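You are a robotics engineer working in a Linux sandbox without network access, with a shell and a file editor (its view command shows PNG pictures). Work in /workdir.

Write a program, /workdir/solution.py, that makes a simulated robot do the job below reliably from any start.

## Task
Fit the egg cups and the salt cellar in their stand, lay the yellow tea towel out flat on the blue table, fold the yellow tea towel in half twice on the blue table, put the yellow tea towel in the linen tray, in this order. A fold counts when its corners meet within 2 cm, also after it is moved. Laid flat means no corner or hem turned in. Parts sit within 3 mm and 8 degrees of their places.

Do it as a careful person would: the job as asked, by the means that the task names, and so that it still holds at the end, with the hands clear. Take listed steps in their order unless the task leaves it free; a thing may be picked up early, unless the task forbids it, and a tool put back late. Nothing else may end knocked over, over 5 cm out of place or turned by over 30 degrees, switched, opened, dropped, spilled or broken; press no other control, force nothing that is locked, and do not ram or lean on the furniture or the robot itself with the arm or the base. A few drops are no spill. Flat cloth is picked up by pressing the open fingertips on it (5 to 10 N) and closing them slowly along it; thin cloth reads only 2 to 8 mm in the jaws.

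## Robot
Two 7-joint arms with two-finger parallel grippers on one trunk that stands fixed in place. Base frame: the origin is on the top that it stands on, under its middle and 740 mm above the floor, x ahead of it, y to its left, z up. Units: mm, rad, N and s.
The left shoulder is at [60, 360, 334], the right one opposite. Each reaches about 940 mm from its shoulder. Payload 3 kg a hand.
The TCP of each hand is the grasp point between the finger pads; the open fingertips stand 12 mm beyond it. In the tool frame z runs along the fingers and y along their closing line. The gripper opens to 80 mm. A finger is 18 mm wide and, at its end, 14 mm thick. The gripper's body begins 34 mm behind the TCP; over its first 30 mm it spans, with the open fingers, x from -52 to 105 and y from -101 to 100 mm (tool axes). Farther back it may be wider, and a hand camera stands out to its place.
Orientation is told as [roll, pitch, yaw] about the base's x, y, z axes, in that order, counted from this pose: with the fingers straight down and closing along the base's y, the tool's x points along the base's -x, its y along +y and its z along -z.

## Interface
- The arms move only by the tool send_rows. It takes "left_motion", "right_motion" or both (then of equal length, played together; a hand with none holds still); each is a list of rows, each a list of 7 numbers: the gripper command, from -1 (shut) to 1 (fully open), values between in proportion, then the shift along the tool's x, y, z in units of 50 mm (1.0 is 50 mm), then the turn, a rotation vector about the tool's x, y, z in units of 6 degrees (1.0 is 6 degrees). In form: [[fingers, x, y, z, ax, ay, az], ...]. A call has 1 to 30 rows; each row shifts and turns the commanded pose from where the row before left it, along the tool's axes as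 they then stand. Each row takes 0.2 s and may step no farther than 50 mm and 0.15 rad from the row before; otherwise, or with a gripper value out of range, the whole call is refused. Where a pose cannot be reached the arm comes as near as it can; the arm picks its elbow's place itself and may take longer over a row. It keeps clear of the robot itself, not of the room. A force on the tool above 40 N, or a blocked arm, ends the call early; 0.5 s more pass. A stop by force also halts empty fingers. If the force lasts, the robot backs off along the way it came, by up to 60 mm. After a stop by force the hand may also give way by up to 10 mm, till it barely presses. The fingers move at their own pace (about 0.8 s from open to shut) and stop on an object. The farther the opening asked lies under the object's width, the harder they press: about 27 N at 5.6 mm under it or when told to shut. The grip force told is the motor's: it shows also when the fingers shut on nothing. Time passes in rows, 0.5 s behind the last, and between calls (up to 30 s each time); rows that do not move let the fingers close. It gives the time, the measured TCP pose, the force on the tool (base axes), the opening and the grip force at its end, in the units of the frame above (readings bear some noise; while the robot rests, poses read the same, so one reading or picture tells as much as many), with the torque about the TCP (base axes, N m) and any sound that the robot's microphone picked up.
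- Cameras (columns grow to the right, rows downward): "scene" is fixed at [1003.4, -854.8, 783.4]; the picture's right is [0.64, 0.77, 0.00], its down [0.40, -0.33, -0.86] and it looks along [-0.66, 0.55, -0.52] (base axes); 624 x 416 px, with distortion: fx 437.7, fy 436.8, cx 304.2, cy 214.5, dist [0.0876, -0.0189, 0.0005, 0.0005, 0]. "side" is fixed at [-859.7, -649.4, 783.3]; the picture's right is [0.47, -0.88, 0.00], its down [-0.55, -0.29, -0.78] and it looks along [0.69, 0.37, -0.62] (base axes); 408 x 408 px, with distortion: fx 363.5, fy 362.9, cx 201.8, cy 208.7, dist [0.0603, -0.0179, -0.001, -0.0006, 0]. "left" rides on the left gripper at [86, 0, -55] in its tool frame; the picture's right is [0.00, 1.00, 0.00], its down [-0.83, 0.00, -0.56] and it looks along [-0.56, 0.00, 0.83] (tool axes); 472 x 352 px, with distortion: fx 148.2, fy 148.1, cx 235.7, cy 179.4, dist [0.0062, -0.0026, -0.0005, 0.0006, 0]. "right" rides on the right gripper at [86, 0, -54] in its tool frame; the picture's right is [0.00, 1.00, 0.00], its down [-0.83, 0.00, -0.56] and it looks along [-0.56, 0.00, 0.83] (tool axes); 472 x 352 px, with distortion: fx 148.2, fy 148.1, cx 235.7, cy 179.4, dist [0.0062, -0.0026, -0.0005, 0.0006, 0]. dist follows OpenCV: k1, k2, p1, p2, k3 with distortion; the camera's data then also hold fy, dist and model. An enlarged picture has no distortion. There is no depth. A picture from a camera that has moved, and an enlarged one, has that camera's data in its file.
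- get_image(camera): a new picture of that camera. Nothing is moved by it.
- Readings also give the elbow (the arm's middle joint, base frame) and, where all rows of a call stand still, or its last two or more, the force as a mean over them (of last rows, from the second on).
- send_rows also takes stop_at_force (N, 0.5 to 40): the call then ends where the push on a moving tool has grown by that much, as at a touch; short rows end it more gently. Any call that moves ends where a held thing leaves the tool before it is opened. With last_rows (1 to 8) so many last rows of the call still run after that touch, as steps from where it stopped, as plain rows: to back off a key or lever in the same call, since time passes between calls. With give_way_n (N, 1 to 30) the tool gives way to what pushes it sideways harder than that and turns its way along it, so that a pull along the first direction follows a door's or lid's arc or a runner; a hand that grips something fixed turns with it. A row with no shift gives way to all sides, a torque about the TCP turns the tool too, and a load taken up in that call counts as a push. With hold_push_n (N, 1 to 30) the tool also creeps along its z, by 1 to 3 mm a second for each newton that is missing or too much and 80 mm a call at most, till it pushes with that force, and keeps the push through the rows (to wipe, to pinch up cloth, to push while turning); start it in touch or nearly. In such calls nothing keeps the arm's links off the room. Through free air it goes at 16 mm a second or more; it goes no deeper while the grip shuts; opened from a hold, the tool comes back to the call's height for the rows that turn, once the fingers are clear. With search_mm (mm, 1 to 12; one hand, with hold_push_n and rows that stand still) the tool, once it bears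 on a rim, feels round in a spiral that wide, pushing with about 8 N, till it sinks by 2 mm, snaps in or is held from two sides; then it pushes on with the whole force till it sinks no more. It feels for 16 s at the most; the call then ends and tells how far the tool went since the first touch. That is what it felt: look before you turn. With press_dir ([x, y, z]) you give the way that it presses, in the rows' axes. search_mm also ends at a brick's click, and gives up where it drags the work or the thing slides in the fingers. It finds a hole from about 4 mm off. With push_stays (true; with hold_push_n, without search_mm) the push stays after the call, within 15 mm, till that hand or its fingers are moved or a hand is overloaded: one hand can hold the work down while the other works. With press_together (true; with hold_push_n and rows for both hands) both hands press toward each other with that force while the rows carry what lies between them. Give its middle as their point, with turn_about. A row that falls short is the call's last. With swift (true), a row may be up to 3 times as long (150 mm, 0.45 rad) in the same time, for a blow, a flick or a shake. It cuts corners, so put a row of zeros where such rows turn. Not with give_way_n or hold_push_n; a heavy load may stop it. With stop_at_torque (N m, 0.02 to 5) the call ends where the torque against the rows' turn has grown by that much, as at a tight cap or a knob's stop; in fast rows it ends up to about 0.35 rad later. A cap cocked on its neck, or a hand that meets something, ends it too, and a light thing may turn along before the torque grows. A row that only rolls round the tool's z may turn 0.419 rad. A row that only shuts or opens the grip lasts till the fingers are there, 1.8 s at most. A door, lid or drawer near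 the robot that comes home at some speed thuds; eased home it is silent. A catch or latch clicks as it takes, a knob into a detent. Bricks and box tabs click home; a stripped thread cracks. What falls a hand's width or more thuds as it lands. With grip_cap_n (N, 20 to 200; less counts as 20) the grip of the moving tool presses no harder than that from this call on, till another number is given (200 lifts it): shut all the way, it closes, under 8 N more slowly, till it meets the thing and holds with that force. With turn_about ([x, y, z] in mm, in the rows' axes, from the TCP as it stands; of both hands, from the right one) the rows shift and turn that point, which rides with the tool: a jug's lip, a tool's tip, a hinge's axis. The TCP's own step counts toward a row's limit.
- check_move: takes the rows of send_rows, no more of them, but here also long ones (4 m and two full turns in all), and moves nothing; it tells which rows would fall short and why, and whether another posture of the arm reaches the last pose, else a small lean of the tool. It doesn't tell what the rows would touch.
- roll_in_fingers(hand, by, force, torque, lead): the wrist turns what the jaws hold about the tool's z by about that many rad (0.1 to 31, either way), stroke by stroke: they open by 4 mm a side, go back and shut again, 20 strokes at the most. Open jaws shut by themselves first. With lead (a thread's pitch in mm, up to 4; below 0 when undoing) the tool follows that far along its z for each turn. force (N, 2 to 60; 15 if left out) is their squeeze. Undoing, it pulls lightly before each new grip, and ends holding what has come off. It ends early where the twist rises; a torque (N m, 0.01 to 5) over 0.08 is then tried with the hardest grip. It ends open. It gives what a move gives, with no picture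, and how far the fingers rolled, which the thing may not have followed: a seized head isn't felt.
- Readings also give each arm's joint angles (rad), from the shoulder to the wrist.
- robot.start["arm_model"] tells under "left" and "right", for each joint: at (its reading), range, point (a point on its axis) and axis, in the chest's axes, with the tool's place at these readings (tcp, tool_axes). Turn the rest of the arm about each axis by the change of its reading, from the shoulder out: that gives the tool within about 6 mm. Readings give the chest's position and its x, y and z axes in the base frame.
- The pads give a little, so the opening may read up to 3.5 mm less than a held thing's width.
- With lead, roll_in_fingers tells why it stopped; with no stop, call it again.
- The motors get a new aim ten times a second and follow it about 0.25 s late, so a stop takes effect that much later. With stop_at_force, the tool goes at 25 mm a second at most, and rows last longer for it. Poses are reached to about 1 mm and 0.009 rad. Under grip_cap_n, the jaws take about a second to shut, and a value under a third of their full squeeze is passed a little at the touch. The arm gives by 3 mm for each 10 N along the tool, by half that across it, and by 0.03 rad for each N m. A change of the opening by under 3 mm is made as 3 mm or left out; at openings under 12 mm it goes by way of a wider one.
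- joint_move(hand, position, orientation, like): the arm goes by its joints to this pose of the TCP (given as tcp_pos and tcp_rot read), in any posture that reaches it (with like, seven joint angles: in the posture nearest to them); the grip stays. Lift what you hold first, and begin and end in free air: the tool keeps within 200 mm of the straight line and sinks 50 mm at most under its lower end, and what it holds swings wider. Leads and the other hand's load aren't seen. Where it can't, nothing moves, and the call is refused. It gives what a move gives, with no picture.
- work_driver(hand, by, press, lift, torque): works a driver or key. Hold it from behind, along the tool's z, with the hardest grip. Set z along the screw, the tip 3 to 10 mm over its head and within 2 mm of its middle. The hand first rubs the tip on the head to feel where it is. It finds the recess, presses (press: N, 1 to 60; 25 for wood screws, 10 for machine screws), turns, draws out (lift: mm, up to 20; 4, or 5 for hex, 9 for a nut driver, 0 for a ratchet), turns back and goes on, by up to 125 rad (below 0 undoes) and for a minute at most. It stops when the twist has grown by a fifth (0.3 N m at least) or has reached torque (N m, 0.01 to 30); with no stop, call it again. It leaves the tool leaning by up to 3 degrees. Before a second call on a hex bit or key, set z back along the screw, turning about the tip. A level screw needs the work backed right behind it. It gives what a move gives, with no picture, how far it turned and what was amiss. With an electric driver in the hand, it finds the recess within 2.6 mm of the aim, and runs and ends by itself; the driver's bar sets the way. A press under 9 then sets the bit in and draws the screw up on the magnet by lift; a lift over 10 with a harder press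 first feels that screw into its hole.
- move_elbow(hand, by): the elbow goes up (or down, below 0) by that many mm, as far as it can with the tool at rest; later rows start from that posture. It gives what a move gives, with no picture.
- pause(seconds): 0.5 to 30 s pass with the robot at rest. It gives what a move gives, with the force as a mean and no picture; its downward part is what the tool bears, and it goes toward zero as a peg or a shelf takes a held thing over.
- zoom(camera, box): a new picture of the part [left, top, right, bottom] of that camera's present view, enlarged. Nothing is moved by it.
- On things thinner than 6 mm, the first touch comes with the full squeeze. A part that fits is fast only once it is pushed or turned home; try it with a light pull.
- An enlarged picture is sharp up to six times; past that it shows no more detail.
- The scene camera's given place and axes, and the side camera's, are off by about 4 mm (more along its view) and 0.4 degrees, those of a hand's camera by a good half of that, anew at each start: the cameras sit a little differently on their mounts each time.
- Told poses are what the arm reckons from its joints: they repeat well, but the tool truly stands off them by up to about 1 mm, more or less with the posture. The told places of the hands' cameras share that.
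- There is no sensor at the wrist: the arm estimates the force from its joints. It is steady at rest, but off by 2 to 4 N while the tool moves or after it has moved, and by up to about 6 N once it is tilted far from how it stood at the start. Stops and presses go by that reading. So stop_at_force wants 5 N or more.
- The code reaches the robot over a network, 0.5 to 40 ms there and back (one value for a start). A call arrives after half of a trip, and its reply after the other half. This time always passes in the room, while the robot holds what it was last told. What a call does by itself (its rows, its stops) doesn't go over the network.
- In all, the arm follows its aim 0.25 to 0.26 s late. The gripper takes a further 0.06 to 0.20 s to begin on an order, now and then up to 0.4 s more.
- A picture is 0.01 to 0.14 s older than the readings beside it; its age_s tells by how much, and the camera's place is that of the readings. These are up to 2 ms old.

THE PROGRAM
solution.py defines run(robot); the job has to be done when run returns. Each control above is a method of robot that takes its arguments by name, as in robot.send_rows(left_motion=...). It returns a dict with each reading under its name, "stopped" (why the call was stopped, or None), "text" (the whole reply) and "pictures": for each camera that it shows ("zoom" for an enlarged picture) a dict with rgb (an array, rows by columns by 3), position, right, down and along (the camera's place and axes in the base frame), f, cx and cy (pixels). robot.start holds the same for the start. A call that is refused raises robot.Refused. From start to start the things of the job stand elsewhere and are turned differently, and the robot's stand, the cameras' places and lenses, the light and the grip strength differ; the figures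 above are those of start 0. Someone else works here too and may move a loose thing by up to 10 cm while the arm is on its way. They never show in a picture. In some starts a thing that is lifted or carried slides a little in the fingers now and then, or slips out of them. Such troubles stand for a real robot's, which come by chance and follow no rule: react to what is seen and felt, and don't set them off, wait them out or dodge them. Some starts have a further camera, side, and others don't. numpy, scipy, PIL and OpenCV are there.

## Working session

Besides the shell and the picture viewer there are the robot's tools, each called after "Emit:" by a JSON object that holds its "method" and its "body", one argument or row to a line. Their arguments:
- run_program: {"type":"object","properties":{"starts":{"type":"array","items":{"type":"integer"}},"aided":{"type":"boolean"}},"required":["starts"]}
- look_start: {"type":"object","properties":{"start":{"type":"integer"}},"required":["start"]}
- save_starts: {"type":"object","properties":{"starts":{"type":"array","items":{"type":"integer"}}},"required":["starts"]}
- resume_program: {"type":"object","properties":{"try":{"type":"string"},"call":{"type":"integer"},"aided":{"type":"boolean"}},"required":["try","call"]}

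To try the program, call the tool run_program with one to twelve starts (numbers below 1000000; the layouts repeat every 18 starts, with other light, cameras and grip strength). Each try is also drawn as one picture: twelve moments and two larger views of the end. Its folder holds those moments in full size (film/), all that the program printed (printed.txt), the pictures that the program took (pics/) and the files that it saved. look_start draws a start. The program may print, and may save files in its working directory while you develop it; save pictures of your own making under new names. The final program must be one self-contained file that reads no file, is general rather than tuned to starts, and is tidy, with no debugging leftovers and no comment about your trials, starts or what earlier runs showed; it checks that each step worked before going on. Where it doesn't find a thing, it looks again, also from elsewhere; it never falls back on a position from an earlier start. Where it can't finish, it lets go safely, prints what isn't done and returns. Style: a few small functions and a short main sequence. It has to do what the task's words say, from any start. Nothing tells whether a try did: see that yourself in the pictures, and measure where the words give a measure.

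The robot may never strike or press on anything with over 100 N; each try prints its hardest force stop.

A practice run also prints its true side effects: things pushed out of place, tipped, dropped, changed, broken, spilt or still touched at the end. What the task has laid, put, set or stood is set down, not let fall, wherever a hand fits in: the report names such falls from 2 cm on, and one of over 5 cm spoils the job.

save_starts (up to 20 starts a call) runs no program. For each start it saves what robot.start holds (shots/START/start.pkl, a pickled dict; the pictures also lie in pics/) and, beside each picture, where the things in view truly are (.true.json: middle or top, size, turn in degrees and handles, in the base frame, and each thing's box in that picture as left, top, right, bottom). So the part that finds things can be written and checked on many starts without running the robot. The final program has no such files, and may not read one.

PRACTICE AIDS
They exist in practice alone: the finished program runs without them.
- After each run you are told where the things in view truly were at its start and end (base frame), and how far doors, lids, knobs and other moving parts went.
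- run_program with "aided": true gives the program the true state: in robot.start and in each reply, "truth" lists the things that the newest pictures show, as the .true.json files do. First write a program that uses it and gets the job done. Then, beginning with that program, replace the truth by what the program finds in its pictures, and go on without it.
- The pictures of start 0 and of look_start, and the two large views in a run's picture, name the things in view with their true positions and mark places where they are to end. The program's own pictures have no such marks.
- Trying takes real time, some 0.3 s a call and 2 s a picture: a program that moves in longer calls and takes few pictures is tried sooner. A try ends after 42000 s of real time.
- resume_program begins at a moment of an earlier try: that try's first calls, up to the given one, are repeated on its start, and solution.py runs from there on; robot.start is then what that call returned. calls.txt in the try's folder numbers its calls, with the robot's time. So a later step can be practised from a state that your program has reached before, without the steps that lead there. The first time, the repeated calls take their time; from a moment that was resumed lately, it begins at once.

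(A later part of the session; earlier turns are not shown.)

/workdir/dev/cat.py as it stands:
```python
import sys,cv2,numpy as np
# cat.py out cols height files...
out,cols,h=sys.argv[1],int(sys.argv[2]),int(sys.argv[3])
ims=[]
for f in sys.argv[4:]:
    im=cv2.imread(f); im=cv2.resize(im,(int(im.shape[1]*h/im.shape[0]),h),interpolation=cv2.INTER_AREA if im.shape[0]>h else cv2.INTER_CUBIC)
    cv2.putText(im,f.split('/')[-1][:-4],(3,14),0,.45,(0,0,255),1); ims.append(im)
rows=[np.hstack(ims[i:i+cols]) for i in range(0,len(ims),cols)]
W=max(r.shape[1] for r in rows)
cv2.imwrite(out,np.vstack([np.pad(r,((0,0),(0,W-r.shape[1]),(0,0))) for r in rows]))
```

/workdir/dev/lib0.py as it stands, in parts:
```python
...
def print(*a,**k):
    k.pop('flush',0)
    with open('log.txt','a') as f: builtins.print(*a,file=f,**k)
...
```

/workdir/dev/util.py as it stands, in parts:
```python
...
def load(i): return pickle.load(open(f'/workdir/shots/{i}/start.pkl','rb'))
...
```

```bash
cd /workdir/dev; cat parts/b_arm.py; cat devlib.py; cat build.sh show.sh lg.sh
```

```text
# ---------------------------------------------------------------- the arms' postures

JOINT_LOW = np.array([-2.862, -1.728, -2.862, 0.105, -2.862, -0.576, -3.648])
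JOINT_HIGH = np.array([2.862, 1.728, 2.862, 3.037, 2.862, 3.124, 2.077])
UPPER_ARM, FOREARM, KINK, WRIST, HAND = 316.0, 384.0, 82.5, 88.0, 207.0

# Balls that cover the gripper's body, its cameras and its open fingers: tool x, y, z and radius.
HAND_BALLS = np.array([(0, y, -62, 33) for y in (-70, -35, 0, 35, 70)]
                      + [(-34, 0, -52, 24), (88, 0, -56, 26), (50, 0, -80, 20), (0, 0, -115, 46)]
                      + [(0, y, -120, 28) for y in (-62, 62)]
                      + [(0, y, z, 12) for y in (-38, 38) for z in (-22, 0)], float)
# Balls that cover the mast, its bracket and the arms' feet: base x, y, z and radius.
MAST_BALLS = np.array([(10 - 0.21 * z, 0, z, 24) for z in range(130, 1100, 40)]
                      + [(x, 0, 92, 35) for x in (-88, -45, 0, 42)] + [(0, 0, 22, 48)], float)
FOOT_BALLS = np.array([(0, 0, z, 62) for z in (90, 140, 190, 240)]
                      + [(0, 0, 25, 74), (-60, 0, 70, 72), (-90, 50, 0, 55), (-90, -50, 0, 55)], float)


def dot(a, b):
    return (a * b).sum(-1, keepdims=True)


def postures(hand, poses, last_joint):
    """The joint angles that reach the poses with those angles of the last joint: four ways each, NaN for none."""
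    mirror = np.array([1.0, -SIDE[hand], 1.0])
    axes = axes_of(poses)
    q7 = np.asarray(last_joint, float)[:, None, None, None]
    along = (axes[..., 2] * mirror)[..., None, None, None, :]
    out = (-axes[..., 0] * mirror)[..., None, None, None, :] * np.cos(q7) \
        - SIDE[hand] * (axes[..., 1] * mirror)[..., None, None, None, :] * np.sin(q7)
    span = ((poses[..., :3] - SHOULDER[hand]) * mirror)[..., None, None, None, :] - HAND * along - WRIST * out
    upper, lower = np.hypot(UPPER_ARM, KINK), np.hypot(FOREARM, KINK)
    with np.errstate(invalid="ignore"):
        q4 = np.arctan(KINK / UPPER_ARM) + np.arctan(KINK / FOREARM) \
            + np.arccos((dot(span, span) - upper ** 2 - lower ** 2) / (2 * upper * lower))
        ahead = FOREARM + UPPER_ARM * np.cos(q4) + KINK * np.sin(q4)
        q6 = np.arctan2(dot(span, out), dot(span, along)) + np.array([1.0, -1.0])[:, None, None] \
            * np.arccos(ahead / np.hypot(dot(span, out), dot(span, along)))
    fore = along * np.cos(q6) + out * np.sin(q6)
    under = (span - ahead * fore) / (KINK * np.cos(q4) - KINK - UPPER_ARM * np.sin(q4))
    arm = fore * np.cos(q4) - under * np.sin(q4)
    hinge = np.cross(fore, under)
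    knuckle = np.cross(out, along)
    q5 = np.arctan2(dot(np.cross(hinge, knuckle), fore), dot(hinge, knuckle))
    flip = np.array([1.0, -1.0])[:, None]
    q2 = flip * np.arccos(np.clip(arm[..., 2:], -1, 1))
    q1 = np.arctan2(flip * arm[..., 1:2], flip * arm[..., :1])
    pivot = np.concatenate([-np.sin(q1), np.cos(q1), 0 * q1], -1)
    q3 = np.arctan2(dot(np.cross(pivot, hinge), arm), dot(pivot, hinge))
    joints = np.concatenate(np.broadcast_arrays(q1, q2, q3, q4, q5, wrap(q6, 1.3), q7), -1)
    return joints.reshape(*np.shape(poses)[:-1], -1, 7)


def arm_balls(hand, joints):
    """Balls that cover an arm in its postures: two for the shoulder, then outward, with the gripper last."""
    q = np.moveaxis(np.asarray(joints, float), -1, 0)[..., None]
    c, s, side = np.cos(q), np.sin(q), -SIDE[hand]
    radial = np.concatenate([c[0], s[0], 0 * c[0]], -1)
    pivot = np.cross(UP, radial)
    arm = UP * c[1] + radial * s[1]
    hinge = pivot * c[2] + np.cross(arm, pivot) * s[2]
    front = np.cross(hinge, arm)
    fore, under = arm * c[3] + front * s[3], front * c[3] - arm * s[3]
    knuckle = hinge * c[4] + np.cross(fore, hinge) * s[4]
    below = np.cross(knuckle, fore)
    along, out = fore * c[5] + below * s[5], fore * s[5] - below * c[5]
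    tool_x, tool_y = knuckle * s[6] - out * c[6], side * (knuckle * c[6] + out * s[6])
    elbow = UPPER_ARM * arm + KINK * front
    wrist = elbow - KINK * under + FOREARM * fore
    tcp = wrist + WRIST * out + HAND * along
    balls = [(70 * pivot, 60), (-70 * pivot, 60), (90 * arm, 58), (160 * arm, 58), (235 * arm + 15 * front, 60),
             (elbow + 52 * hinge, 58), (elbow - 52 * hinge, 58), (wrist - 300 * fore + 15 * under, 60),
             (wrist - 230 * fore, 56), (wrist - 160 * fore + 60 * knuckle, 40), (wrist - 95 * fore + 85 * knuckle, 36),
             (wrist + 75 * knuckle, 54), (wrist, 52), (wrist + WRIST * out - 35 * along, 48),
             (wrist + WRIST * out + 30 * along, 48)]
    balls += [(tcp + x * tool_x + y * tool_y + z * along, r) for x, y, z, r in HAND_BALLS]
    centres = np.stack([b[0] for b in balls], -2) * [1.0, side, 1.0] + SHOULDER[hand]
    return np.concatenate([centres, np.broadcast_to(np.array([[b[1]] for b in balls]), centres[..., :1].shape)], -1)


def gap(balls, others):
    """The least distance between two sets of balls."""
    a, b = balls[..., :3], others[..., :3]
    squared = dot(a, a) + np.swapaxes(dot(b, b), -1, -2) - 2 * a @ np.swapaxes(b, -1, -2)
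    return (np.sqrt(np.maximum(squared, 0)) - balls[..., 3:] - np.swapaxes(others[..., 3:], -1, -2)).min((-1, -2))


def foot_balls(hand):
    return FOOT_BALLS + [*SHOULDER[hand][:2], 0.0, 0.0]

# ======================= development only
import os, time, builtins, traceback, pickle
np.set_printoptions(precision=1, suppress=True, linewidth=200, formatter={'float': lambda v: '%.1f' % v, 'int': lambda v: '%d' % v})
def log(*a):
    with open('log.txt', 'a') as f: builtins.print(*a, file=f)
try: START = int(os.getcwd().split('start')[-1])
except Exception: START = 0
VAR = START // 18
class Dev:
    truth = {}; n = 0; t0 = time.time()
def note_truth(r):
    for t in r.get('truth') or []:
        Dev.truth.setdefault(t['name'], [])
    for name in {t['name'] for t in r.get('truth') or []}:
        Dev.truth[name] = [t for t in r['truth'] if t['name'] == name]
_call = Rig.call
def dev_call(self, name, **k):
    t = time.time(); r = _call(self, name, **k); note_truth(r); Dev.n += 1
    if name == 'check_move':
        if 'short' in r['text']: log('#%d' % Dev.n, 'check', r['text'][:260].replace('\n', ' | '))
    elif 'left_tcp_pos' in r:
        hs = [h for h in HANDS if h + '_motion' in k or k.get('hand') == h] or list(HANDS)
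        log('#%d' % Dev.n, name[:9], 'r%.0f' % (time.time() - t), 't', r['t'], *['%s %s F%s w%s/%s q%s e%s' % (h[0], np.r_[self.measured(h)[:3], np.degrees(self.measured(h)[3:])], r[h + '_wrist_force'], r[h + '_width'], r[h + '_grip_force'], str([round(v, 2) for v in r[h + '_joint angles']]).replace(' ', ''), np.array(r[h + '_elbow']).astype(int)) for h in hs],
            (r['stopped'] or '')[:90], *[(a, r[a]) for a in r if 'short' in a or 'sound' in a or 'heard' in a])
    return r
Rig.call = dev_call
def true_corners(rig, tag=''):
    if not Dev.truth.get('yellow tea towel'): return None
    t = Dev.truth['yellow tea towel'][0]
    log('TOWEL', tag, np.array(t['own_corners']).astype(int).tolist(), t['lies_open'], t['top_z'], {k: v for k, v in t.items() if k not in ('name', 'centre', 'corners', 'own_corners', 'lies_open', 'top_z', 'box')})
    return np.array(t['own_corners'])
def snap(rig, tag, X=(400, -50, 0), r=400, cam='scene'):
    if not hasattr(Dev, 'cams'): Dev.cams = {}
    if cam not in Dev.cams: Dev.cams[cam] = rig.call('get_image', camera=cam)['pictures'][cam]
    p = Dev.cams[cam]; d = np.array(X) - p['position']; z = d @ p['along']; u = p['f'] * (d @ p['right']) / z + p['cx']; v = p['f'] * (d @ p['down']) / z + p['cy']; w = p['f'] * r / z
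    H, W = p['rgb'].shape[:2]
    q = rig.call('zoom', camera=cam, box=[float(max(0, u - w)), float(max(0, v - w * H / W)), float(min(W, u + w)), float(min(H, v + w * H / W))])['pictures']['zoom']
    keep(tag, q['rgb']); true_corners(rig, tag); return q
def keep(tag, rgb):
    Dev.k = getattr(Dev, 'k', 0) + 1
    cv2.imwrite('s%02d_%s.png' % (Dev.k, tag), np.ascontiguousarray(rgb[:, :, ::-1]))
def guarded(f):
    def run(robot):
        note_truth(robot.start)
        try: f(robot)
        except Exception as e:
            log(traceback.format_exc()); builtins.print('EXC', repr(e)[:200])
        log('REAL', int(time.time() - Dev.t0))
    return run
#!/bin/bash
cd /workdir/dev; cat parts/*.py devlib.py "$@" > ../solution.py; python3 -m py_compile ../solution.py; date
#!/bin/bash
# show.sh runprefix cols height pattern
cd /workdir; python3 dev/cat.py dev/v.png $2 $3 $(for r in $(ls -d runs/$1_* | sort -V); do ls $r/s[0-9]*.png | grep -E "$4"; done)
#!/bin/bash
# lg.sh rundir from-line-regex : short log
grep -v '^  ' /workdir/runs/$1/log.txt | sed -E 's/ q\[[^]]*\] e\[[^]]*\]//g; s/send_rows/rows/; s/\.0([] ,])/\1/g; s/ -0([] ,])/ 0\1/g' | awk "/$2/{f=1} f" | cut -c1-${3:-250}
```

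```bash
cd /workdir/dev; cat x_common.py; cat e13.py; cat util.py; cat lay.py
```

```text
def at_ease(hand,xy,z,yaw,square=False):
    out=np.asarray(xy,float)-SHOULDER[hand][:2]; r=length(out)
    lean=unit(out)*(np.clip((np.hypot(r,z-127)-690)/250,0,1)-np.clip((330-r)/260,0,.6))
    if square: lean=heading(yaw)*(lean@heading(yaw))
    return pose(xy,z,wrist_yaw(hand,xy,yaw),lean)
def pinch(rig,spots,w=40,layers=1,dz=0):
    P={h:at_ease(h,p,0,y,True) for h,(p,y) in spots.items()}
    P={h:shifted(p,dz=12*np.cos(length(p[4:]))+9*np.sin(length(p[4:]))-1.1+1.4*layers+dz) for h,p in P.items()}
    rig.opening.update({h:w for h in spots})
    rig.go({h:[shifted(p,dz=70),shifted(p,dz=8),p] for h,p in P.items()})
    rig.grip(spots,0,2)
def pic(rig,h,tag):
    p=rig.call('get_image',camera=h)['pictures'][h]; keep(tag,p['rgb']); return p
def stretch(rig,d,more,force=5):
    L,R=rig.aim['left'],rig.aim['right']
    why=rig.move({'left':[shifted(L,*(d*more/2))],'right':[shifted(R,*(-d*more/2))]},step=10,stop_at_force=force)
    log('span',length(rig.aim['left'][:3]-rig.aim['right'][:3]),why)
def elbows(rig,hands=HANDS):
    for h in hands: rig.call('move_elbow',hand=h,by=200)
def look(rig,tag,X=(420,-10,0),r=330):
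    snap(rig,tag,X,r); return np.array(Dev.truth['yellow tea towel'][0]['own_corners'])
def away(rig,hands=HANDS):
    rig.go({h:[shifted(rig.aim[h],dz=70),at_ease(h,(400,330*SIDE[h]),300,0)] for h in hands})
def to_diag(rig):
    tw=Dev.truth['yellow tea towel'][0]
    c=np.array(tw['own_corners'][0])[:2]; d=unit(np.array(tw['centre'])[:2]-c); p=c+d*22; yaw=wrist_yaw('right',p,angle_of(d))
    hd=np.radians(-110); e=heading(hd); T=np.array([380.,-60])
    rig.go({'right':[pose(p,200,yaw)],'left':[pose(T-e*260,300,hd,e*.6)]})
    pinch(rig,{'right':(p,yaw)})
    rig.go({'right':[pose(p,690,yaw,(0,-.3)),pose((480,-480),720,-0.6,(.4,-.1)),pose(T,770,1.2,(.4,.4))]})
    rig.go({'left':[pose(T-e*150,215,hd,e*1.2)]}); rig.call('pause',seconds=1.5); pic(rig,'left','air2'); c=true_corners(rig)
    rig.opening['left']=80; z=c[2,2]+20
    rig.go({'left':[pose(c[2,:2]-e*90,z,hd,e*1.5),pose(c[2,:2]+e*3,z,hd,e*1.5)]},step=35)
    rig.grip(['left'],0,2)
    rig.go({'left':[pose((400,120),300,-1.57,(0,-.7)),pose((380,245),330,-1.57)],'right':[pose((400,-200),620,1.57,(.2,.2)),pose((380,-255),330,1.57)]})
    elbows(rig); stretch(rig,Y,70)
Y=np.array([0,1.]); X=np.array([1.,0])

def rep(*a):
    log('REP',*a)
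    with open('rep.txt','a') as f: builtins.print(*a,file=f)
def tips(p): return 12*np.cos(length(p[4:]))+9*np.sin(abs(p[4:]@heading(p[3])))
def reach(rig,paths,step=48,tol=4):
    for i in range(3):
        why=rig.move(paths,step)
        if why and 'short' not in why: raise Trouble(why)
        if all(length(rig.measured(h)[:3]-p[-1][:3])<tol for h,p in paths.items()): return
        rig.aim.update({h:rig.measured(h) for h in paths}); paths={h:p[-1:] for h,p in paths.items()}
    raise Trouble('not reached')
def jaws(rig,hands,widths,shift=None):
    # widths one after the other; shift: hand -> xy moved per mm of change
    rows={h:[] for h in hands}
    for h in hands:
        for w in widths:
            d=np.r_[shift[h]*(w-rig.opening[h]),0] if shift else np.zeros(3)
            rows[h].append([w/40-1,*(axes_of(rig.aim[h]).T@d/50),0,0,0]); rig.opening[h]=w; rig.aim[h]=shifted(rig.aim[h],*d)
    r=rig.call('send_rows',**{h+'_motion':v for h,v in rows.items()})
    if r['stopped']: rig.aim.update({h:rig.measured(h) for h in hands})
    return r['stopped']
def cramped(h,p,yaw,z=0):
    out=np.asarray(p)-SHOULDER[h][:2]; e=heading(yaw)
    return pose(p,z,wrist_yaw(h,p,yaw),-e*np.sign(e@out)*np.clip((320-length(out))/150,0,.42))
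def nip(rig,h,p,yaw,w,roll=(0,0),sweep=None,dz=0,stepw=5,tag=''):
    P=cramped(h,p,yaw); P[4:]+=roll; P[2]=tips(P)+.5+dz; rig.opening[h]=w
    reach(rig,{h:[shifted(P,dz=70),shifted(P,dz=14),shifted(P,dz=6)]}); why=rig.move({h:[P]},step=1.5); z=rig.measured(h)[2]-P[2]
    why2=None if why else jaws(rig,[h],[float(v) for v in np.arange(w-stepw,13,-stepw)]+[0,0],None if sweep is None else {h:-sweep/2})
    ok=not why and not why2 and rig.width(h)>1.1
    rep('nip',tag,h,'give %.1f'%z,'w',rig.width(h),rig.state[h+'_grip_force'],ok,*[s.split(' at ')[1][:5] for s in(why,why2) if s and ' at ' in s])
    if not ok:
        rig.move({h:[shifted(rig.measured(h),dz=3)]}); rig.grip([h],w); reach(rig,{h:[shifted(P,dz=90)]})
    return ok
def taut(rig,more):
    d=unit((rig.aim['left']-rig.aim['right'])[:2]); rig.move({h:[shifted(rig.aim[h],*(d*SIDE[h]*5))] for h in HANDS},step=3); stretch(rig,d,more,6)
def cs(rig): rig.call('get_image',camera='left'); return true_corners(rig)
def lay_in(rig,yaw,x_end,hang,z_end=None):
    ys={h:rig.aim[h][1]-2*SIDE[h] for h in HANDS}
    prof=[(635,hang+40),(635,hang*.55),(max(x_end+70,560),hang*.5),(x_end+60,60),(x_end+15,30),(x_end,20)]
    rig.go({h:[cramped(h,(x,ys[h]),yaw[h],z) for x,z in prof] for h in HANDS},step=32)
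def spread(rig,shift,w=50):
    rig.go({h:[shifted(rig.aim[h],dz=tips(rig.aim[h])+1.3-rig.aim[h][2])] for h in HANDS},step=2)
    why=jaws(rig,HANDS,[14.,23.,32.,41.,50.],shift)
    if why: rep('spread',why[:90])
    rig.go({h:[shifted(rig.aim[h],dz=30)] for h in HANDS})
def sides(c):
    c=c[:,:2]; o=np.argsort(c[:,0])
    return [{h:max(c[k],key=lambda p:p[1]*SIDE[h]) for h in HANDS} for k in(o[:2],o[2:])]
def edges(c): return [int(length(c[i]-c[i-1])) for i in range(4)]
@guarded
def run(robot):
    rig=Rig(robot); to_diag(rig); V=VAR%4
    ys={h:rig.aim[h][1]-6*SIDE[h] for h in HANDS}
    rig.go({h:[at_ease(h,(x,ys[h]),z,-1.57*SIDE[h]) for x,z in [(290,300),(300,265),(420,170),(545,75)]] for h in HANDS},step=32)
    elbows(rig); h='left'
    rig.go({h:[shifted(rig.aim[h],dx=-10,dy=-25*SIDE[h],dz=-25)]}); rig.grip([h],40); rig.go({h:[shifted(rig.aim[h],dz=100)]}); c=look(rig,'drel')[:,:2]
    for i in range(4):
        a=unit(c[0]-c[3]); b=unit(c[2]-c[3]); b=unit(b-a*(a@b)); p=c[3]+a*(16+4*i)+b*21
        if nip(rig,h,p,angle_of(a),50+4*i,b*.025,tag='D'): break
        c=cs(rig)[:,:2]
    yaw={'left':-1.57,'right':.785}
    rig.go({g:[shifted(rig.aim[g],dz=120),pose((450,-10+195*SIDE[g]),400,yaw[g])] for g in HANDS})
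    for k in range(2):
        elbows(rig); taut(rig,90); look(rig,'long',(450,0,200),400)
        lay_in(rig,yaw,295,330); spread(rig,{'left':-X/2,'right':-X/2*k}); away(rig); elbows(rig); c=look(rig,'flat'); rep('flat',Dev.truth['yellow tea towel'][0]['lies_open'],Dev.truth['yellow tea towel'][0]['top_z'],edges(c),c.astype(int).tolist())
        if k or Dev.truth['yellow tea towel'][0]['lies_open']>.96: break
        for h in HANDS:
            for i in range(4):
                near,far=sides(c); a=unit(near[OTHER[h]]-near[h]); b=across(a)*SIDE[h]
                if nip(rig,h,near[h]+a*(16+4*i)+b*21,angle_of(a),50+4*i,b*.025,tag='near'): break
                c=cs(rig)
        yaw={'left':-1.57,'right':1.57}
        rig.go({g:[shifted(rig.aim[g],dz=60,dx=30),pose((450,-10+215*SIDE[g]),400,yaw[g])] for g in HANDS})
    near,far=sides(c)
    for h in HANDS:
        for i in range(3):
            b=unit(far[h]-near[h]); a=-across(b)*SIDE[h]
            if nip(rig,h,(near[h]+far[h])/2+a*(12+5*i),angle_of(a),[60,76][V%2],tag='mid'): break
    yaw={'left':-1.57,'right':1.57}
    rig.go({g:[shifted(rig.aim[g],dz=120),pose((450,-10+222*SIDE[g]),240,yaw[g])] for g in HANDS})
    taut(rig,50); c=look(rig,'f1hang',(450,0,100)); rep('f1hang',c.astype(int).tolist())
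    lay_in(rig,yaw,385,165); rig.grip(HANDS,24); away(rig); elbows(rig); c=look(rig,'f1'); rep('f1',Dev.truth['yellow tea towel'][0]['lies_open'],Dev.truth['yellow tea towel'][0]['top_z'],edges(c),c.astype(int).tolist())
import pickle, numpy as np, cv2, json, glob
def load(i): return pickle.load(open(f'/workdir/shots/{i}/start.pkl','rb'))
def truth(i):
    th={}
    for f in sorted(glob.glob(f'/workdir/shots/{i}/pics/*.true.json')):
        for t in json.load(open(f))['things']:
            th[(t['name'],tuple(t.get('centre',t.get('top'))))]=t
    return list(th.values())
def project(p,X):
    X=np.asarray(X,float)-np.asarray(p['position'])
    z=X@np.asarray(p['along']); z=np.where(z>1,z,np.nan)
    x=X@np.asarray(p['right'])/z; y=X@np.asarray(p['down'])/z
    d=p.get('dist')
    if d is not None:
        r2=x*x+y*y; r2=np.where(r2>6,np.nan,r2); k=1+d[0]*r2+d[1]*r2*r2+d[4]*r2**3
        x,y=x*k+2*d[2]*x*y+d[3]*(r2+2*x*x),y*k+d[2]*(r2+2*y*y)+2*d[3]*x*y
    return np.stack([p['f']*x+p['cx'],p.get('fy',p['f'])*y+p['cy']],-1)
def ortho(p,x0,x1,y0,y1,res,z=0):
    # picture: up = +x, left = +y
    xs=np.arange(x1,x0,-res); ys=np.arange(y1,y0,-res)
    X,Y=np.meshgrid(xs,ys,indexing='ij')
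    uv=np.nan_to_num(project(p,np.stack([X,Y,X*0+z],-1)),nan=-99).astype(np.float32)
    return cv2.remap(p['rgb'],uv[...,0],uv[...,1],cv2.INTER_LINEAR)
def loadpic(f):
    p=json.load(open(f[:-4]+'.json')); p['rgb']=cv2.imread(f)[:,:,::-1].copy(); return p
from util import *
def hd(a): return np.array([np.cos(a),np.sin(a)])
def rect(c,size,yaw):
    u=hd(np.radians(yaw)); v=np.array([-u[1],u[0]])
    return np.array([np.array(c[:2])+u*size[0]/2*i+v*size[1]/2*j for i,j in((-1,-1),(1,-1),(1,1),(-1,1))])
def layout(i):
    T=truth(i); D={}
    for t in T: D.setdefault(t['name'],[]).append(t)
    t=D['blue table'][0]; u=-hd(np.radians(t['yaw'])); return D,np.array(t['top'][:2]),u,np.array([u[1],-u[0]])
if __name__=='__main__':
  ims=[]; s=.24
  for i in range(18):
    D,c,u,v=layout(i); F=lambda P:(np.asarray(P)[...,:2]-c)@np.stack([u,v],1)
    px=lambda P:np.round((F(P)+[1150,540])*s).astype(np.int32)
    im=np.full((int(950*s),int(1900*s),3),255,np.uint8)
    t=D['blue table'][0]; cv2.fillPoly(im,[px(rect(t['top'],t['size'],t['yaw']))],(230,200,170))
    st=D['egg cup stand'][0]; cv2.fillPoly(im,[px(rect(st['centre'],st['size'],st['yaw']))],(90,170,230))
    tr=D['linen tray inside'][0]; cv2.fillPoly(im,[px(rect(tr['top'],(235,325),tr['yaw']))],(40,90,160))
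    for k in D['banded egg cup']: cv2.circle(im,tuple(map(int,px(k['centre']))),int(22*s),(0,0,0),-1)
    cv2.circle(im,tuple(map(int,px(D['blue salt cellar'][0]['centre']))),int(15*s),(255,0,0),-1)
    cv2.circle(im,tuple(map(int,px([0,0]))),int(45*s),(80,80,80),2)
    for y in(-360,360): cv2.circle(im,tuple(map(int,px([60,y]))),int(74*s),(80,80,80),2); cv2.circle(im,tuple(map(int,px([60,y]))),int(280*s),(180,180,180),1)
    tw=D['yellow tea towel'][0]; cv2.polylines(im,[px(tw['corners'])],True,(0,200,220),1); cv2.circle(im,tuple(map(int,px(tw['own_corners'][0]))),3,(0,0,255),-1)
    cv2.putText(im,str(i),(3,14),0,.5,(0,0,255)); ims.append(im)
    S=F(rect(st['centre'],st['size'],st['yaw'])); Tt=F(rect(tr['top'],(235,325),tr['yaw']))
    print(i,'stand',F(st['centre']).round(),'umax %d'%S[:,0].max(),'tray',F(tr['top']).round(),'rot %d'%((tr['yaw']-t['yaw']+90)%180-90),'umin %d umax %d'%(Tt[:,0].min(),Tt[:,0].max()),'gap %d'%(Tt[:,0].min()-S[:,0].max()),'mast',F([0,0]).round(), 'c0',F(tw['own_corners'][0]).round())
  cv2.imwrite('v.png',np.vstack([np.hstack(ims[k*3:k*3+3]) for k in range(6)]))
```

View /workdir/dev/v.png

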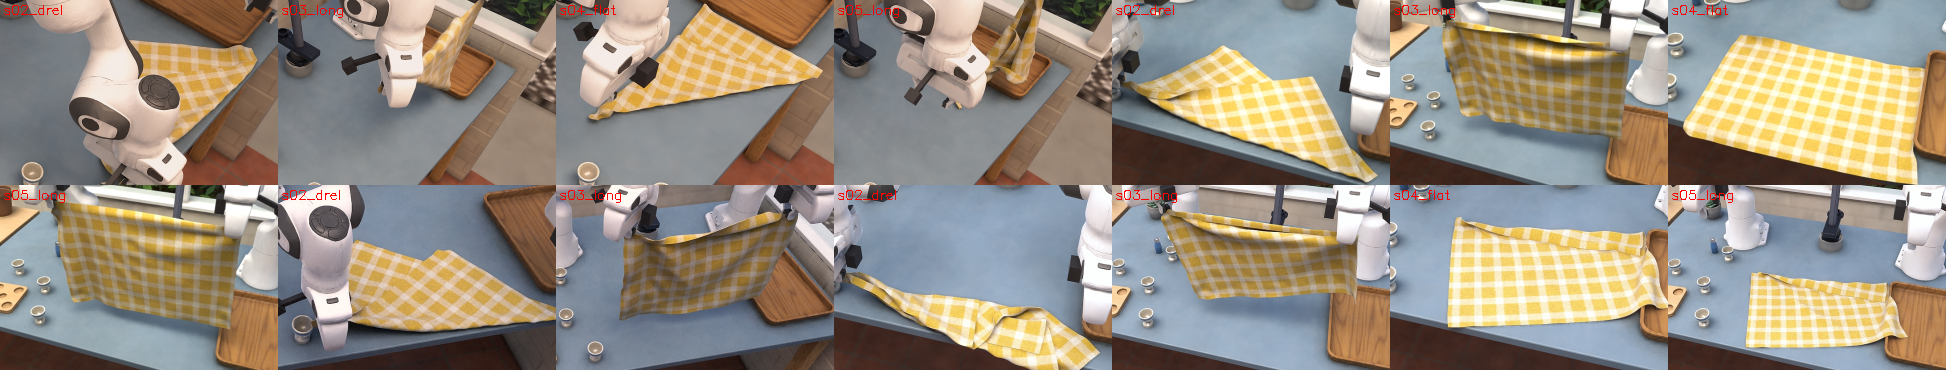

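```bash
cd /workdir/dev; python3 lay.py; cat ../runs/014_start*/rep.txt; cat cat.py; ls ../shots/0 ../shots/0/pics; cat ../shots/0/pics/000_scene.true.json | python3 -c "
import json,sys
d=json.load(sys.stdin)
for t in d['things']: print(t)
print([k for k in d])"
```

```text
0 stand [-371.  279.] umax -290 tray [371.  49.] rot -6 umin 236 umax 504 gap 527 mast [-300. -110.] c0 [-783.   46.]
1 stand [-417.  222.] umax -350 tray [371.  82.] rot -10 umin 226 umax 514 gap 576 mast [-350.  -60.] c0 [-767.   45.]
2 stand [-402.  264.] umax -330 tray [465. 151.] rot 1 umin 344 umax 585 gap 675 mast [ 100. -210.] c0 [-688.   40.]
3 stand [-398.  265.] umax -318 tray [371.  54.] rot -6 umin 236 umax 504 gap 555 mast [-350.  -60.] c0 [-692.   -9.]
4 stand [-440.  238.] umax -364 tray [309. 152.] rot -12 umin 160 umax 457 gap 524 mast [ 100. -210.] c0 [-706.   24.]
5 stand [-342.  266.] umax -266 tray [363. 127.] rot -15 umin 207 umax 519 gap 474 mast [-300. -110.] c0 [-699.   43.]
6 stand [-343.  263.] umax -271 tray [440. 141.] rot 7 umin 303 umax 576 gap 575 mast [ 100. -210.] c0 [-806.   51.]
7 stand [-309.  235.] umax -215 tray [397.  76.] rot 18 umin 235 umax 559 gap 451 mast [-300. -110.] c0 [-802.   23.]
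8 stand [-336.  272.] umax -255 tray [303. 105.] rot -8 umin 164 umax 441 gap 419 mast [ 100. -210.] c0 [-802.   41.]
9 stand [-375.  285.] umax -290 tray [453. 160.] rot 5 umin 321 umax 583 gap 612 mast [-350.  -60.] c0 [-767.  -22.]
10 stand [-414.  230.] umax -345 tray [390. 124.] rot -2 umin 266 umax 512 gap 611 mast [-350.  -60.] c0 [-711.   18.]
11 stand [-438.  252.] umax -346 tray [400. 132.] rot 6 umin 266 umax 533 gap 612 mast [ 100. -210.] c0 [-757.   32.]
12 stand [-392.  293.] umax -310 tray [305. 110.] rot 9 umin 163 umax 446 gap 474 mast [-350.  -60.] c0 [-791.   57.]
13 stand [-409.  300.] umax -328 tray [341. 156.] rot -23 umin 169 umax 512 gap 498 mast [ 100. -210.] c0 [-730.  101.]
14 stand [-414.  234.] umax -337 tray [366.  71.] rot 0 umin 248 umax 483 gap 585 mast [-350.  -60.] c0 [-692.   69.]
15 stand [-373.  287.] umax -305 tray [425.  62.] rot 17 umin 265 umax 584 gap 570 mast [-300. -110.] c0 [-705.   23.]
16 stand [-403.  251.] umax -312 tray [364.  98.] rot -3 umin 238 umax 489 gap 550 mast [ 100. -210.] c0 [-688.   16.]
17 stand [-364.  266.] umax -298 tray [380. 162.] rot 25 umin 204 umax 555 gap 502 mast [ 100. -210.] c0 [-751.   62.]
nip D left give 0.9 w 5.1 5.2 True
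flat 0.49 24.0 [490, 330, 294, 337] [[295, -255, 19], [389, 61, 1], [611, 255, -2], [274, 235, 1]]
nip near left give 1.0 w 2.6 26.4 True
nip near right give 3.1 w 45.1 0.2 False 54 N 
nip near right give 3.3 w 54.1 0.1 False 57 N 
nip near right give 1.7 w 58.2 0.2 False 75 N 
nip near right give 1.6 w 57.0 0.1 False 70 N 
nip D left give 0.6 w 2.6 37.2 False 57 N 
nip D left give 0.6 w 2.9 37.2 True
flat 0.96 20.0 [499, 345, 504, 324] [[267, -257, 2], [612, -234, 3], [592, 270, 2], [269, 242, 1]]
nip near left give 1.3 w 2.9 37.0 True
nip near right give 1.1 w 1.8 37.7 True
nip D left give 2.2 w 2.4 41.3 True
nip D left give 2.2 w 5.6 5.2 True
flat 0.8 43.0 [486, 349, 496, 163] [[264, -247, 11], [599, -147, 1], [424, 318, 6], [281, 239, 9]]
nip near left give 3.2 w 42.5 0.3 False 62 N 
nip near left give 2.7 w 46.5 0.0 False 60 N 
nip near left give 2.2 w 50.2 0.1 False 96 N 
nip near left give 3.4 w 61.7 0.1 False 70 N 
nip near right give 0.7 w 1.9 43.0 False 54 N 
nip near right give 0.5 w 42.8 0.1 False 48 N 
nip near right give 0.7 w 48.0 0.0 False 45 N 
nip near right give 0.6 w 36.0 0.2 False 51 N 
import sys,cv2,numpy as np
# cat.py out cols height files...
out,cols,h=sys.argv[1],int(sys.argv[2]),int(sys.argv[3])
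ims=[]
for f in sys.argv[4:]:
    im=cv2.imread(f); im=cv2.resize(im,(int(im.shape[1]*h/im.shape[0]),h),interpolation=cv2.INTER_AREA if im.shape[0]>h else cv2.INTER_CUBIC)
    cv2.putText(im,f.split('/')[-1][:-4],(3,14),0,.45,(0,0,255),1); ims.append(im)
rows=[np.hstack(ims[i:i+cols]) for i in range(0,len(ims),cols)]
W=max(r.shape[1] for r in rows)
cv2.imwrite(out,np.vstack([np.pad(r,((0,0),(0,W-r.shape[1]),(0,0))) for r in rows]))
../shots/0:
pics
start.pkl

../shots/0/pics:
000_left.json
000_left.png
000_left.true.json
000_right.json
000_right.png
000_right.true.json
000_scene.json
000_scene.png
000_scene.true.json
000_side.json
000_side.png
000_side.true.json
{'name': 'egg cup stand', 'centre': [225.0, -326.0, 8.0], 'size': [132.0, 132.0, 16.0], 'yaw': -30.0, 'tilt': 0, 'foot_top_z': [0.0, 16.0], 'box': [245, 260, 296, 298]}
{'name': 'banded egg cup', 'centre': [159.0, -10.0, 26.0], 'size': [46.0, 43.0, 52.0], 'yaw': -59.0, 'tilt': 0, 'foot_top_z': [0.0, 52.0], 'box': [330, 213, 344, 233]}
{'name': 'banded egg cup', 'centre': [192.0, -157.0, 26.0], 'size': [46.0, 43.0, 52.0], 'yaw': -21.0, 'tilt': 0, 'foot_top_z': [0.0, 52.0], 'box': [302, 234, 316, 255]}
{'name': 'banded egg cup', 'centre': [43.0, -106.0, 26.0], 'size': [46.0, 43.0, 52.0], 'yaw': 57.0, 'tilt': 0, 'foot_top_z': [0.0, 52.0], 'box': [285, 210, 299, 228]}
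{'name': 'banded egg cup', 'centre': [66.0, -198.0, 26.0], 'size': [46.0, 43.0, 52.0], 'yaw': 20.0, 'tilt': 0, 'foot_top_z': [0.0, 52.0], 'box': [268, 227, 280, 241]}
{'name': 'blue salt cellar', 'centre': [386.0, -87.0, 35.0], 'size': [29.0, 29.0, 70.0], 'yaw': 143.0, 'tilt': 0, 'foot_top_z': [0.0, 70.0], 'box': [368, 253, 379, 276]}
{'name': 'yellow tea towel', 'centre': [-385.0, -485.0, 20.0], 'corners': [[-399.0, -640.0, 1.0], [-231.0, -452.0, 1.0], [-489.0, -415.0, 20.0], [-536.0, -567.0, 14.0]], 'top_z': 72.0, 'own_corners': [[-231.0, -452.0, 1.0], [-343.0, -502.0, 1.0], [-403.0, -473.0, 42.0], [-399.0, -640.0, 1.0]], 'lies_open': 0.25, 'box': [78, 190, 156, 229]}
{'name': 'blue table', 'top': [290.0, 134.0, 0.0], 'size': [1250.0, 750.0], 'yaw': -135.0}
{'name': 'linen tray inside', 'top': [587.0, 361.0, 5.0], 'size': [219.0, 309.0], 'yaw': -141.0}
['time_s', 'things']
```

View /workdir/dev/v.png

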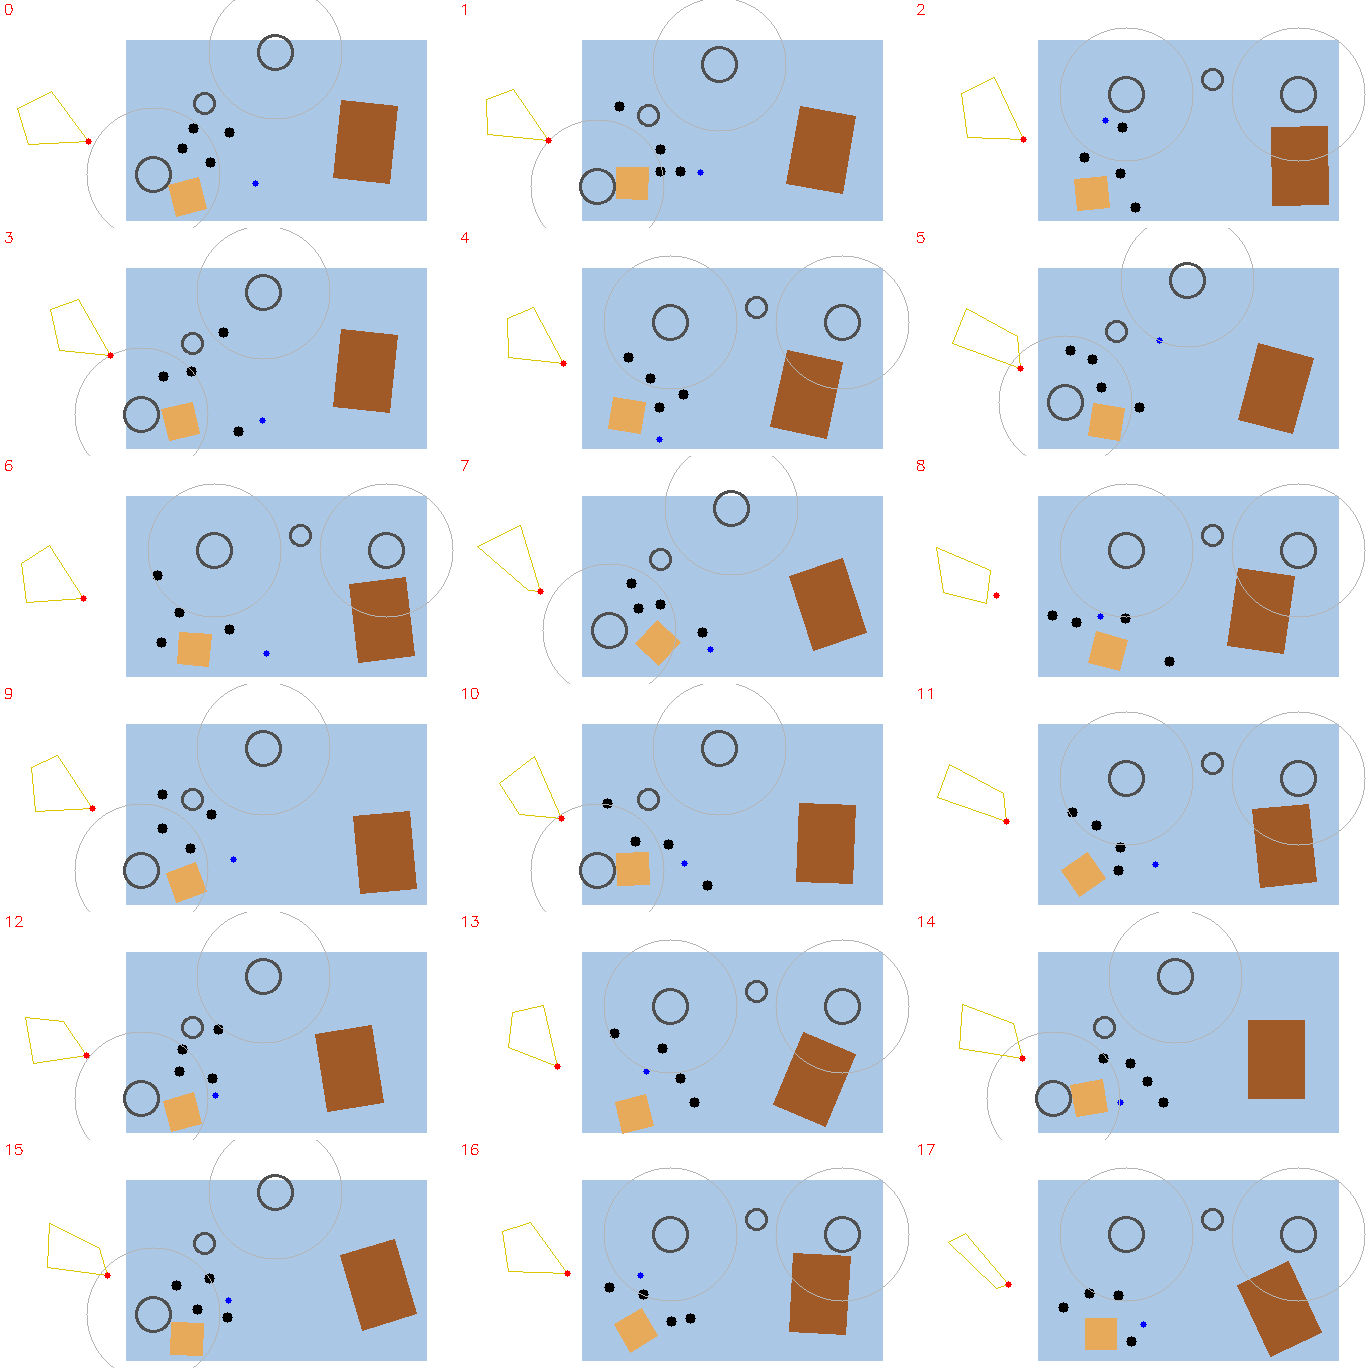

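```bash
cd /workdir/dev; python3 cat.py v2.png 6 210 $(for i in $(seq 0 17); do echo ../shots/$i/pics/000_scene.png; done); python3 -c "
from util import *
for i in range(18):
    s=load(i); print(i,{k:(np.round(p['position']).astype(int).tolist(),p['rgb'].shape[:2],round(p['f'])) for k,p in s['pictures'].items() if k in('scene','side')}, s['left_tcp_pos'], s['right_tcp_pos'])
"
```

```text
0 {'scene': ([1003, -855, 783], (416, 624), 438), 'side': ([-860, -649, 783], (408, 408), 364)} [557.6, -42.4, 348.7] [439.8, -508.0, 329.3]
1 {'scene': ([-771, -264, 974], (416, 624), 392), 'side': ([-1248, -1060, 1161], (408, 408), 551)} [669.6, -50.8, 252.0] [406.9, -540.4, 302.9]
2 {'scene': ([736, -931, 1123], (416, 624), 372), 'side': ([1074, -377, 1123], (408, 408), 244)} [624.4, -46.6, 305.7] [68.4, -780.2, 282.3]
3 {'scene': ([398, -1205, 1026], (416, 624), 564), 'side': ([944, -468, 863], (408, 408), 374)} [484.9, -8.5, 312.5] [344.5, -381.7, 342.1]
4 {'scene': ([1451, -22, 1057], (416, 624), 517), 'side': ([55, -1338, 777], (408, 408), 339)} [556.4, -62.6, 306.9] [385.8, -438.4, 269.6]
5 {'scene': ([-644, -757, 788], (416, 624), 348), 'side': ([495, -75, 1349], (408, 408), 340)} [551.0, -98.9, 303.0] [379.1, -555.3, 273.3]
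6 {'scene': ([960, -1226, 796], (416, 624), 479), 'side': ([1318, -15, 883], (408, 408), 235)} [587.6, -74.8, 311.7] [364.4, -497.2, 320.3]
7 {'scene': ([-975, -612, 1250], (416, 624), 421), 'side': ([1047, -382, 1020], (408, 408), 281)} [553.5, -56.3, 348.6] [409.3, -532.9, 273.7]
8 {'scene': ([1128, -743, 959], (416, 624), 453), 'side': ([1157, 13, 1417], (408, 408), 326)} [483.9, -32.3, 275.5] [414.3, -528.8, 277.4]
9 {'scene': ([-489, -396, 1180], (416, 624), 318), 'side': ([971, -598, 1457], (408, 408), 350)} [582.5, -28.5, 253.1] [447.6, -517.2, 302.5]
10 {'scene': ([-542, -54, 1164], (416, 624), 342), 'side': ([1135, -295, 822], (408, 408), 281)} [586.5, -14.3, 301.3] [420.5, -484.8, 303.9]
11 {'scene': ([947, -320, 1226], (416, 624), 372), 'side': ([1248, -753, 789], (408, 408), 246)} [485.2, -10.8, 315.1] [68.5, -779.5, 278.7]
12 {'scene': ([-748, -257, 1019], (416, 624), 416), 'side': ([940, -656, 1439], (408, 408), 368)} [583.6, -66.1, 265.3] [432.1, -514.7, 242.1]
13 {'scene': ([1011, -484, 1099], (416, 624), 408), 'side': ([736, -1098, 944], (408, 408), 357)} [517.1, -90.1, 255.7] [68.4, -779.6, 290.2]
14 {'scene': ([-564, -197, 1147], (416, 624), 397), 'side': ([293, 838, 1027], (408, 408), 316)} [518.3, -60.6, 262.4] [418.8, -443.9, 287.9]
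15 {'scene': ([-998, -587, 1162], (416, 624), 453), 'side': ([220, -1341, 1162], (408, 408), 412)} [625.3, -0.0, 339.4] [429.3, -512.0, 311.4]
16 {'scene': ([753, 186, 1183], (416, 624), 434), 'side': ([714, -828, 1183], (408, 408), 350)} [574.9, -0.9, 290.0] [68.3, -779.6, 240.3]
17 {'scene': ([97, -1274, 970], (416, 624), 315), 'side': ([1455, -5, 1190], (408, 408), 318)} [566.3, -91.7, 289.7] [425.1, -543.1, 348.1]
```

View /workdir/dev/v2.png

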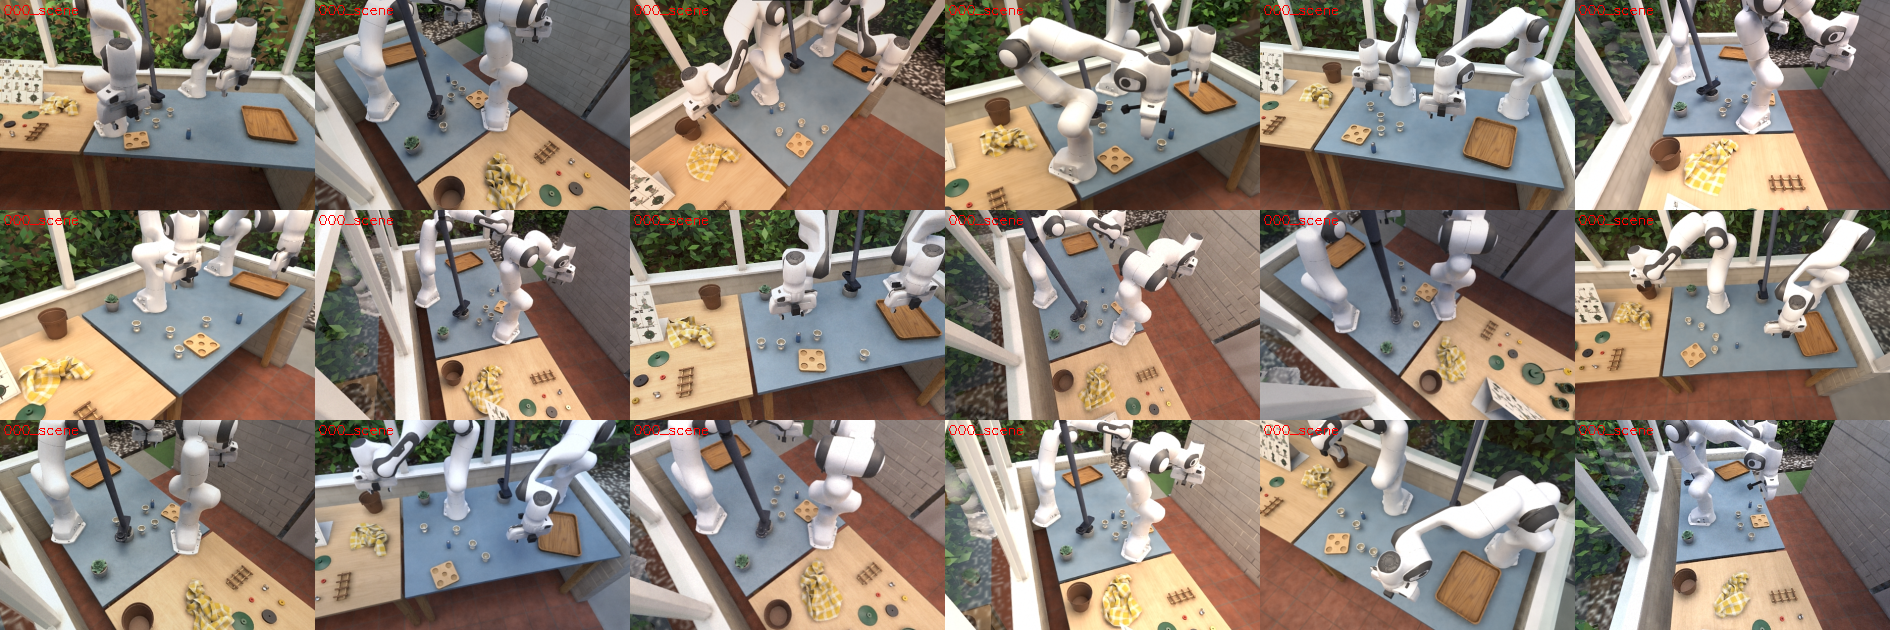

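```bash
cd /workdir/runs; for s in 20 38; do grep -v '^  ' 014_start$s/log.txt | grep -v TOWEL | tail -7 | cut -c1-420; echo; done; python3 - <<'E'
import cv2,glob,json
for f in sorted(glob.glob('/workdir/runs/014_start20/pics/*.png')): print(f.split('/')[-1],cv2.imread(f).shape)
E
```

```text
#61 send_rows r6 t 122.6 l [271.8 231.4 15.7 -89.8 0.6 19.8] F[4.4, 2.7, 5.5] w50.2/0.6 q[1.39,0.29,-0.71,2.97,-0.48,0.18,-0.4] e[139 219 618] r [270.7 -254.7 16.6 90.3 0.1 -23.6] F[1.4, -2.9, 0.2] w49.9/0.0 q[0.85,0.23,-0.34,2.93,-0.96,0.35,-0.1] e[177 -268 625] 
#62 send_rows r2 t 123.4 l [271.8 232.2 44.6 -89.9 0.3 19.8] F[2.1, 1.4, -1.3] w49.9/0.1 q[1.5,0.11,-0.89,2.99,-0.64,0.34,-0.34] e[129 277 641] r [270.6 -255.1 45.8 90.3 0.0 -23.6] F[0.5, -2.2, -2.2] w49.9/0.0 q[0.83,0.07,-0.31,2.98,-0.85,0.45,-0.22] e[145 -304 644] 
#63 send_rows r2 t 125.8 l [289.5 247.4 140.3 -77.0 0.4 17.0] F[1.0, 2.5, -0.8] w49.9/0.1 q[1.23,-0.53,-0.81,3.01,-0.86,0.9,-0.14] e[79 484 635] r [290.1 -266.6 143.6 76.7 0.1 -19.9] F[0.2, -0.2, -0.4] w49.9/0.1 q[1.06,-0.51,-0.64,3.03,-0.8,0.9,-0.21] e[55 -469 641] stopped in row 6 (left hand): the arm was blocked (forearm on something outside); the comm
Traceback (most recent call last):
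<run_path>.Trouble: stopped in row 6 (left hand): the arm was blocked (forearm on something outside); the commanded pose is now the measured one

REAL 417

#34 send_rows r11 t 65.2 l [269.2 198.1 15.9 -89.8 -0.1 13.4] F[2.2, 1.2, 1.5] w49.9/0.0 q[1.23,0.27,-0.52,2.96,-0.4,0.11,-0.45] e[150 231 620] r [295.6 -221.1 20.2 45.0 -12.5 -12.3] F[1.7, -1.7, 0.5] w50.2/0.0 q[0.24,0.24,0.23,2.86,-0.4,0.37,0.08] e[203 -305 623] 
#35 send_rows r2 t 65.9 l [269.1 198.2 46.3 -89.8 -0.1 13.3] F[0.0, 1.2, -1.2] w49.9/0.1 q[1.32,0.1,-0.66,2.99,-0.52,0.25,-0.4] e[133 280 641] r [294.5 -220.5 45.6 44.9 -12.6 -12.7] F[1.7, -1.6, -1.5] w50.2/0.1 q[0.2,0.12,0.31,2.89,-0.27,0.46,-0.0] e[169 -311 637] 
#36 send_rows r2 t 67.8 l [308.0 238.8 170.8 -62.8 -0.5 9.4] F[-1.1, 0.8, 0.6] w49.9/0.1 q[1.04,-0.59,-0.65,3.0,-0.67,0.85,-0.1] e[40 490 633] r [327.6 -253.6 172.6 31.1 -8.6 -8.5] F[0.0, -0.7, 0.1] w50.2/0.1 q[0.17,-0.42,0.28,2.92,0.05,0.82,-0.17] e[0 -347 655] stopped in row 7 (left hand): the arm was blocked (forearm on something outside); the comm
Traceback (most recent call last):
<run_path>.Trouble: stopped in row 7 (left hand): the arm was blocked (forearm on something outside); the commanded pose is now the measured one

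REAL 225

000_left.png (352, 472, 3)
000_right.png (352, 472, 3)
000_scene.png (416, 624, 3)
000_side.png (408, 408, 3)
011_left.png (352, 472, 3)
026_scene.png (416, 624, 3)
027_zoom.png (414, 624, 3)
035_left.png (352, 472, 3)
047_zoom.png (414, 624, 3)
057_zoom.png (414, 624, 3)
073_zoom.png (414, 624, 3)
```

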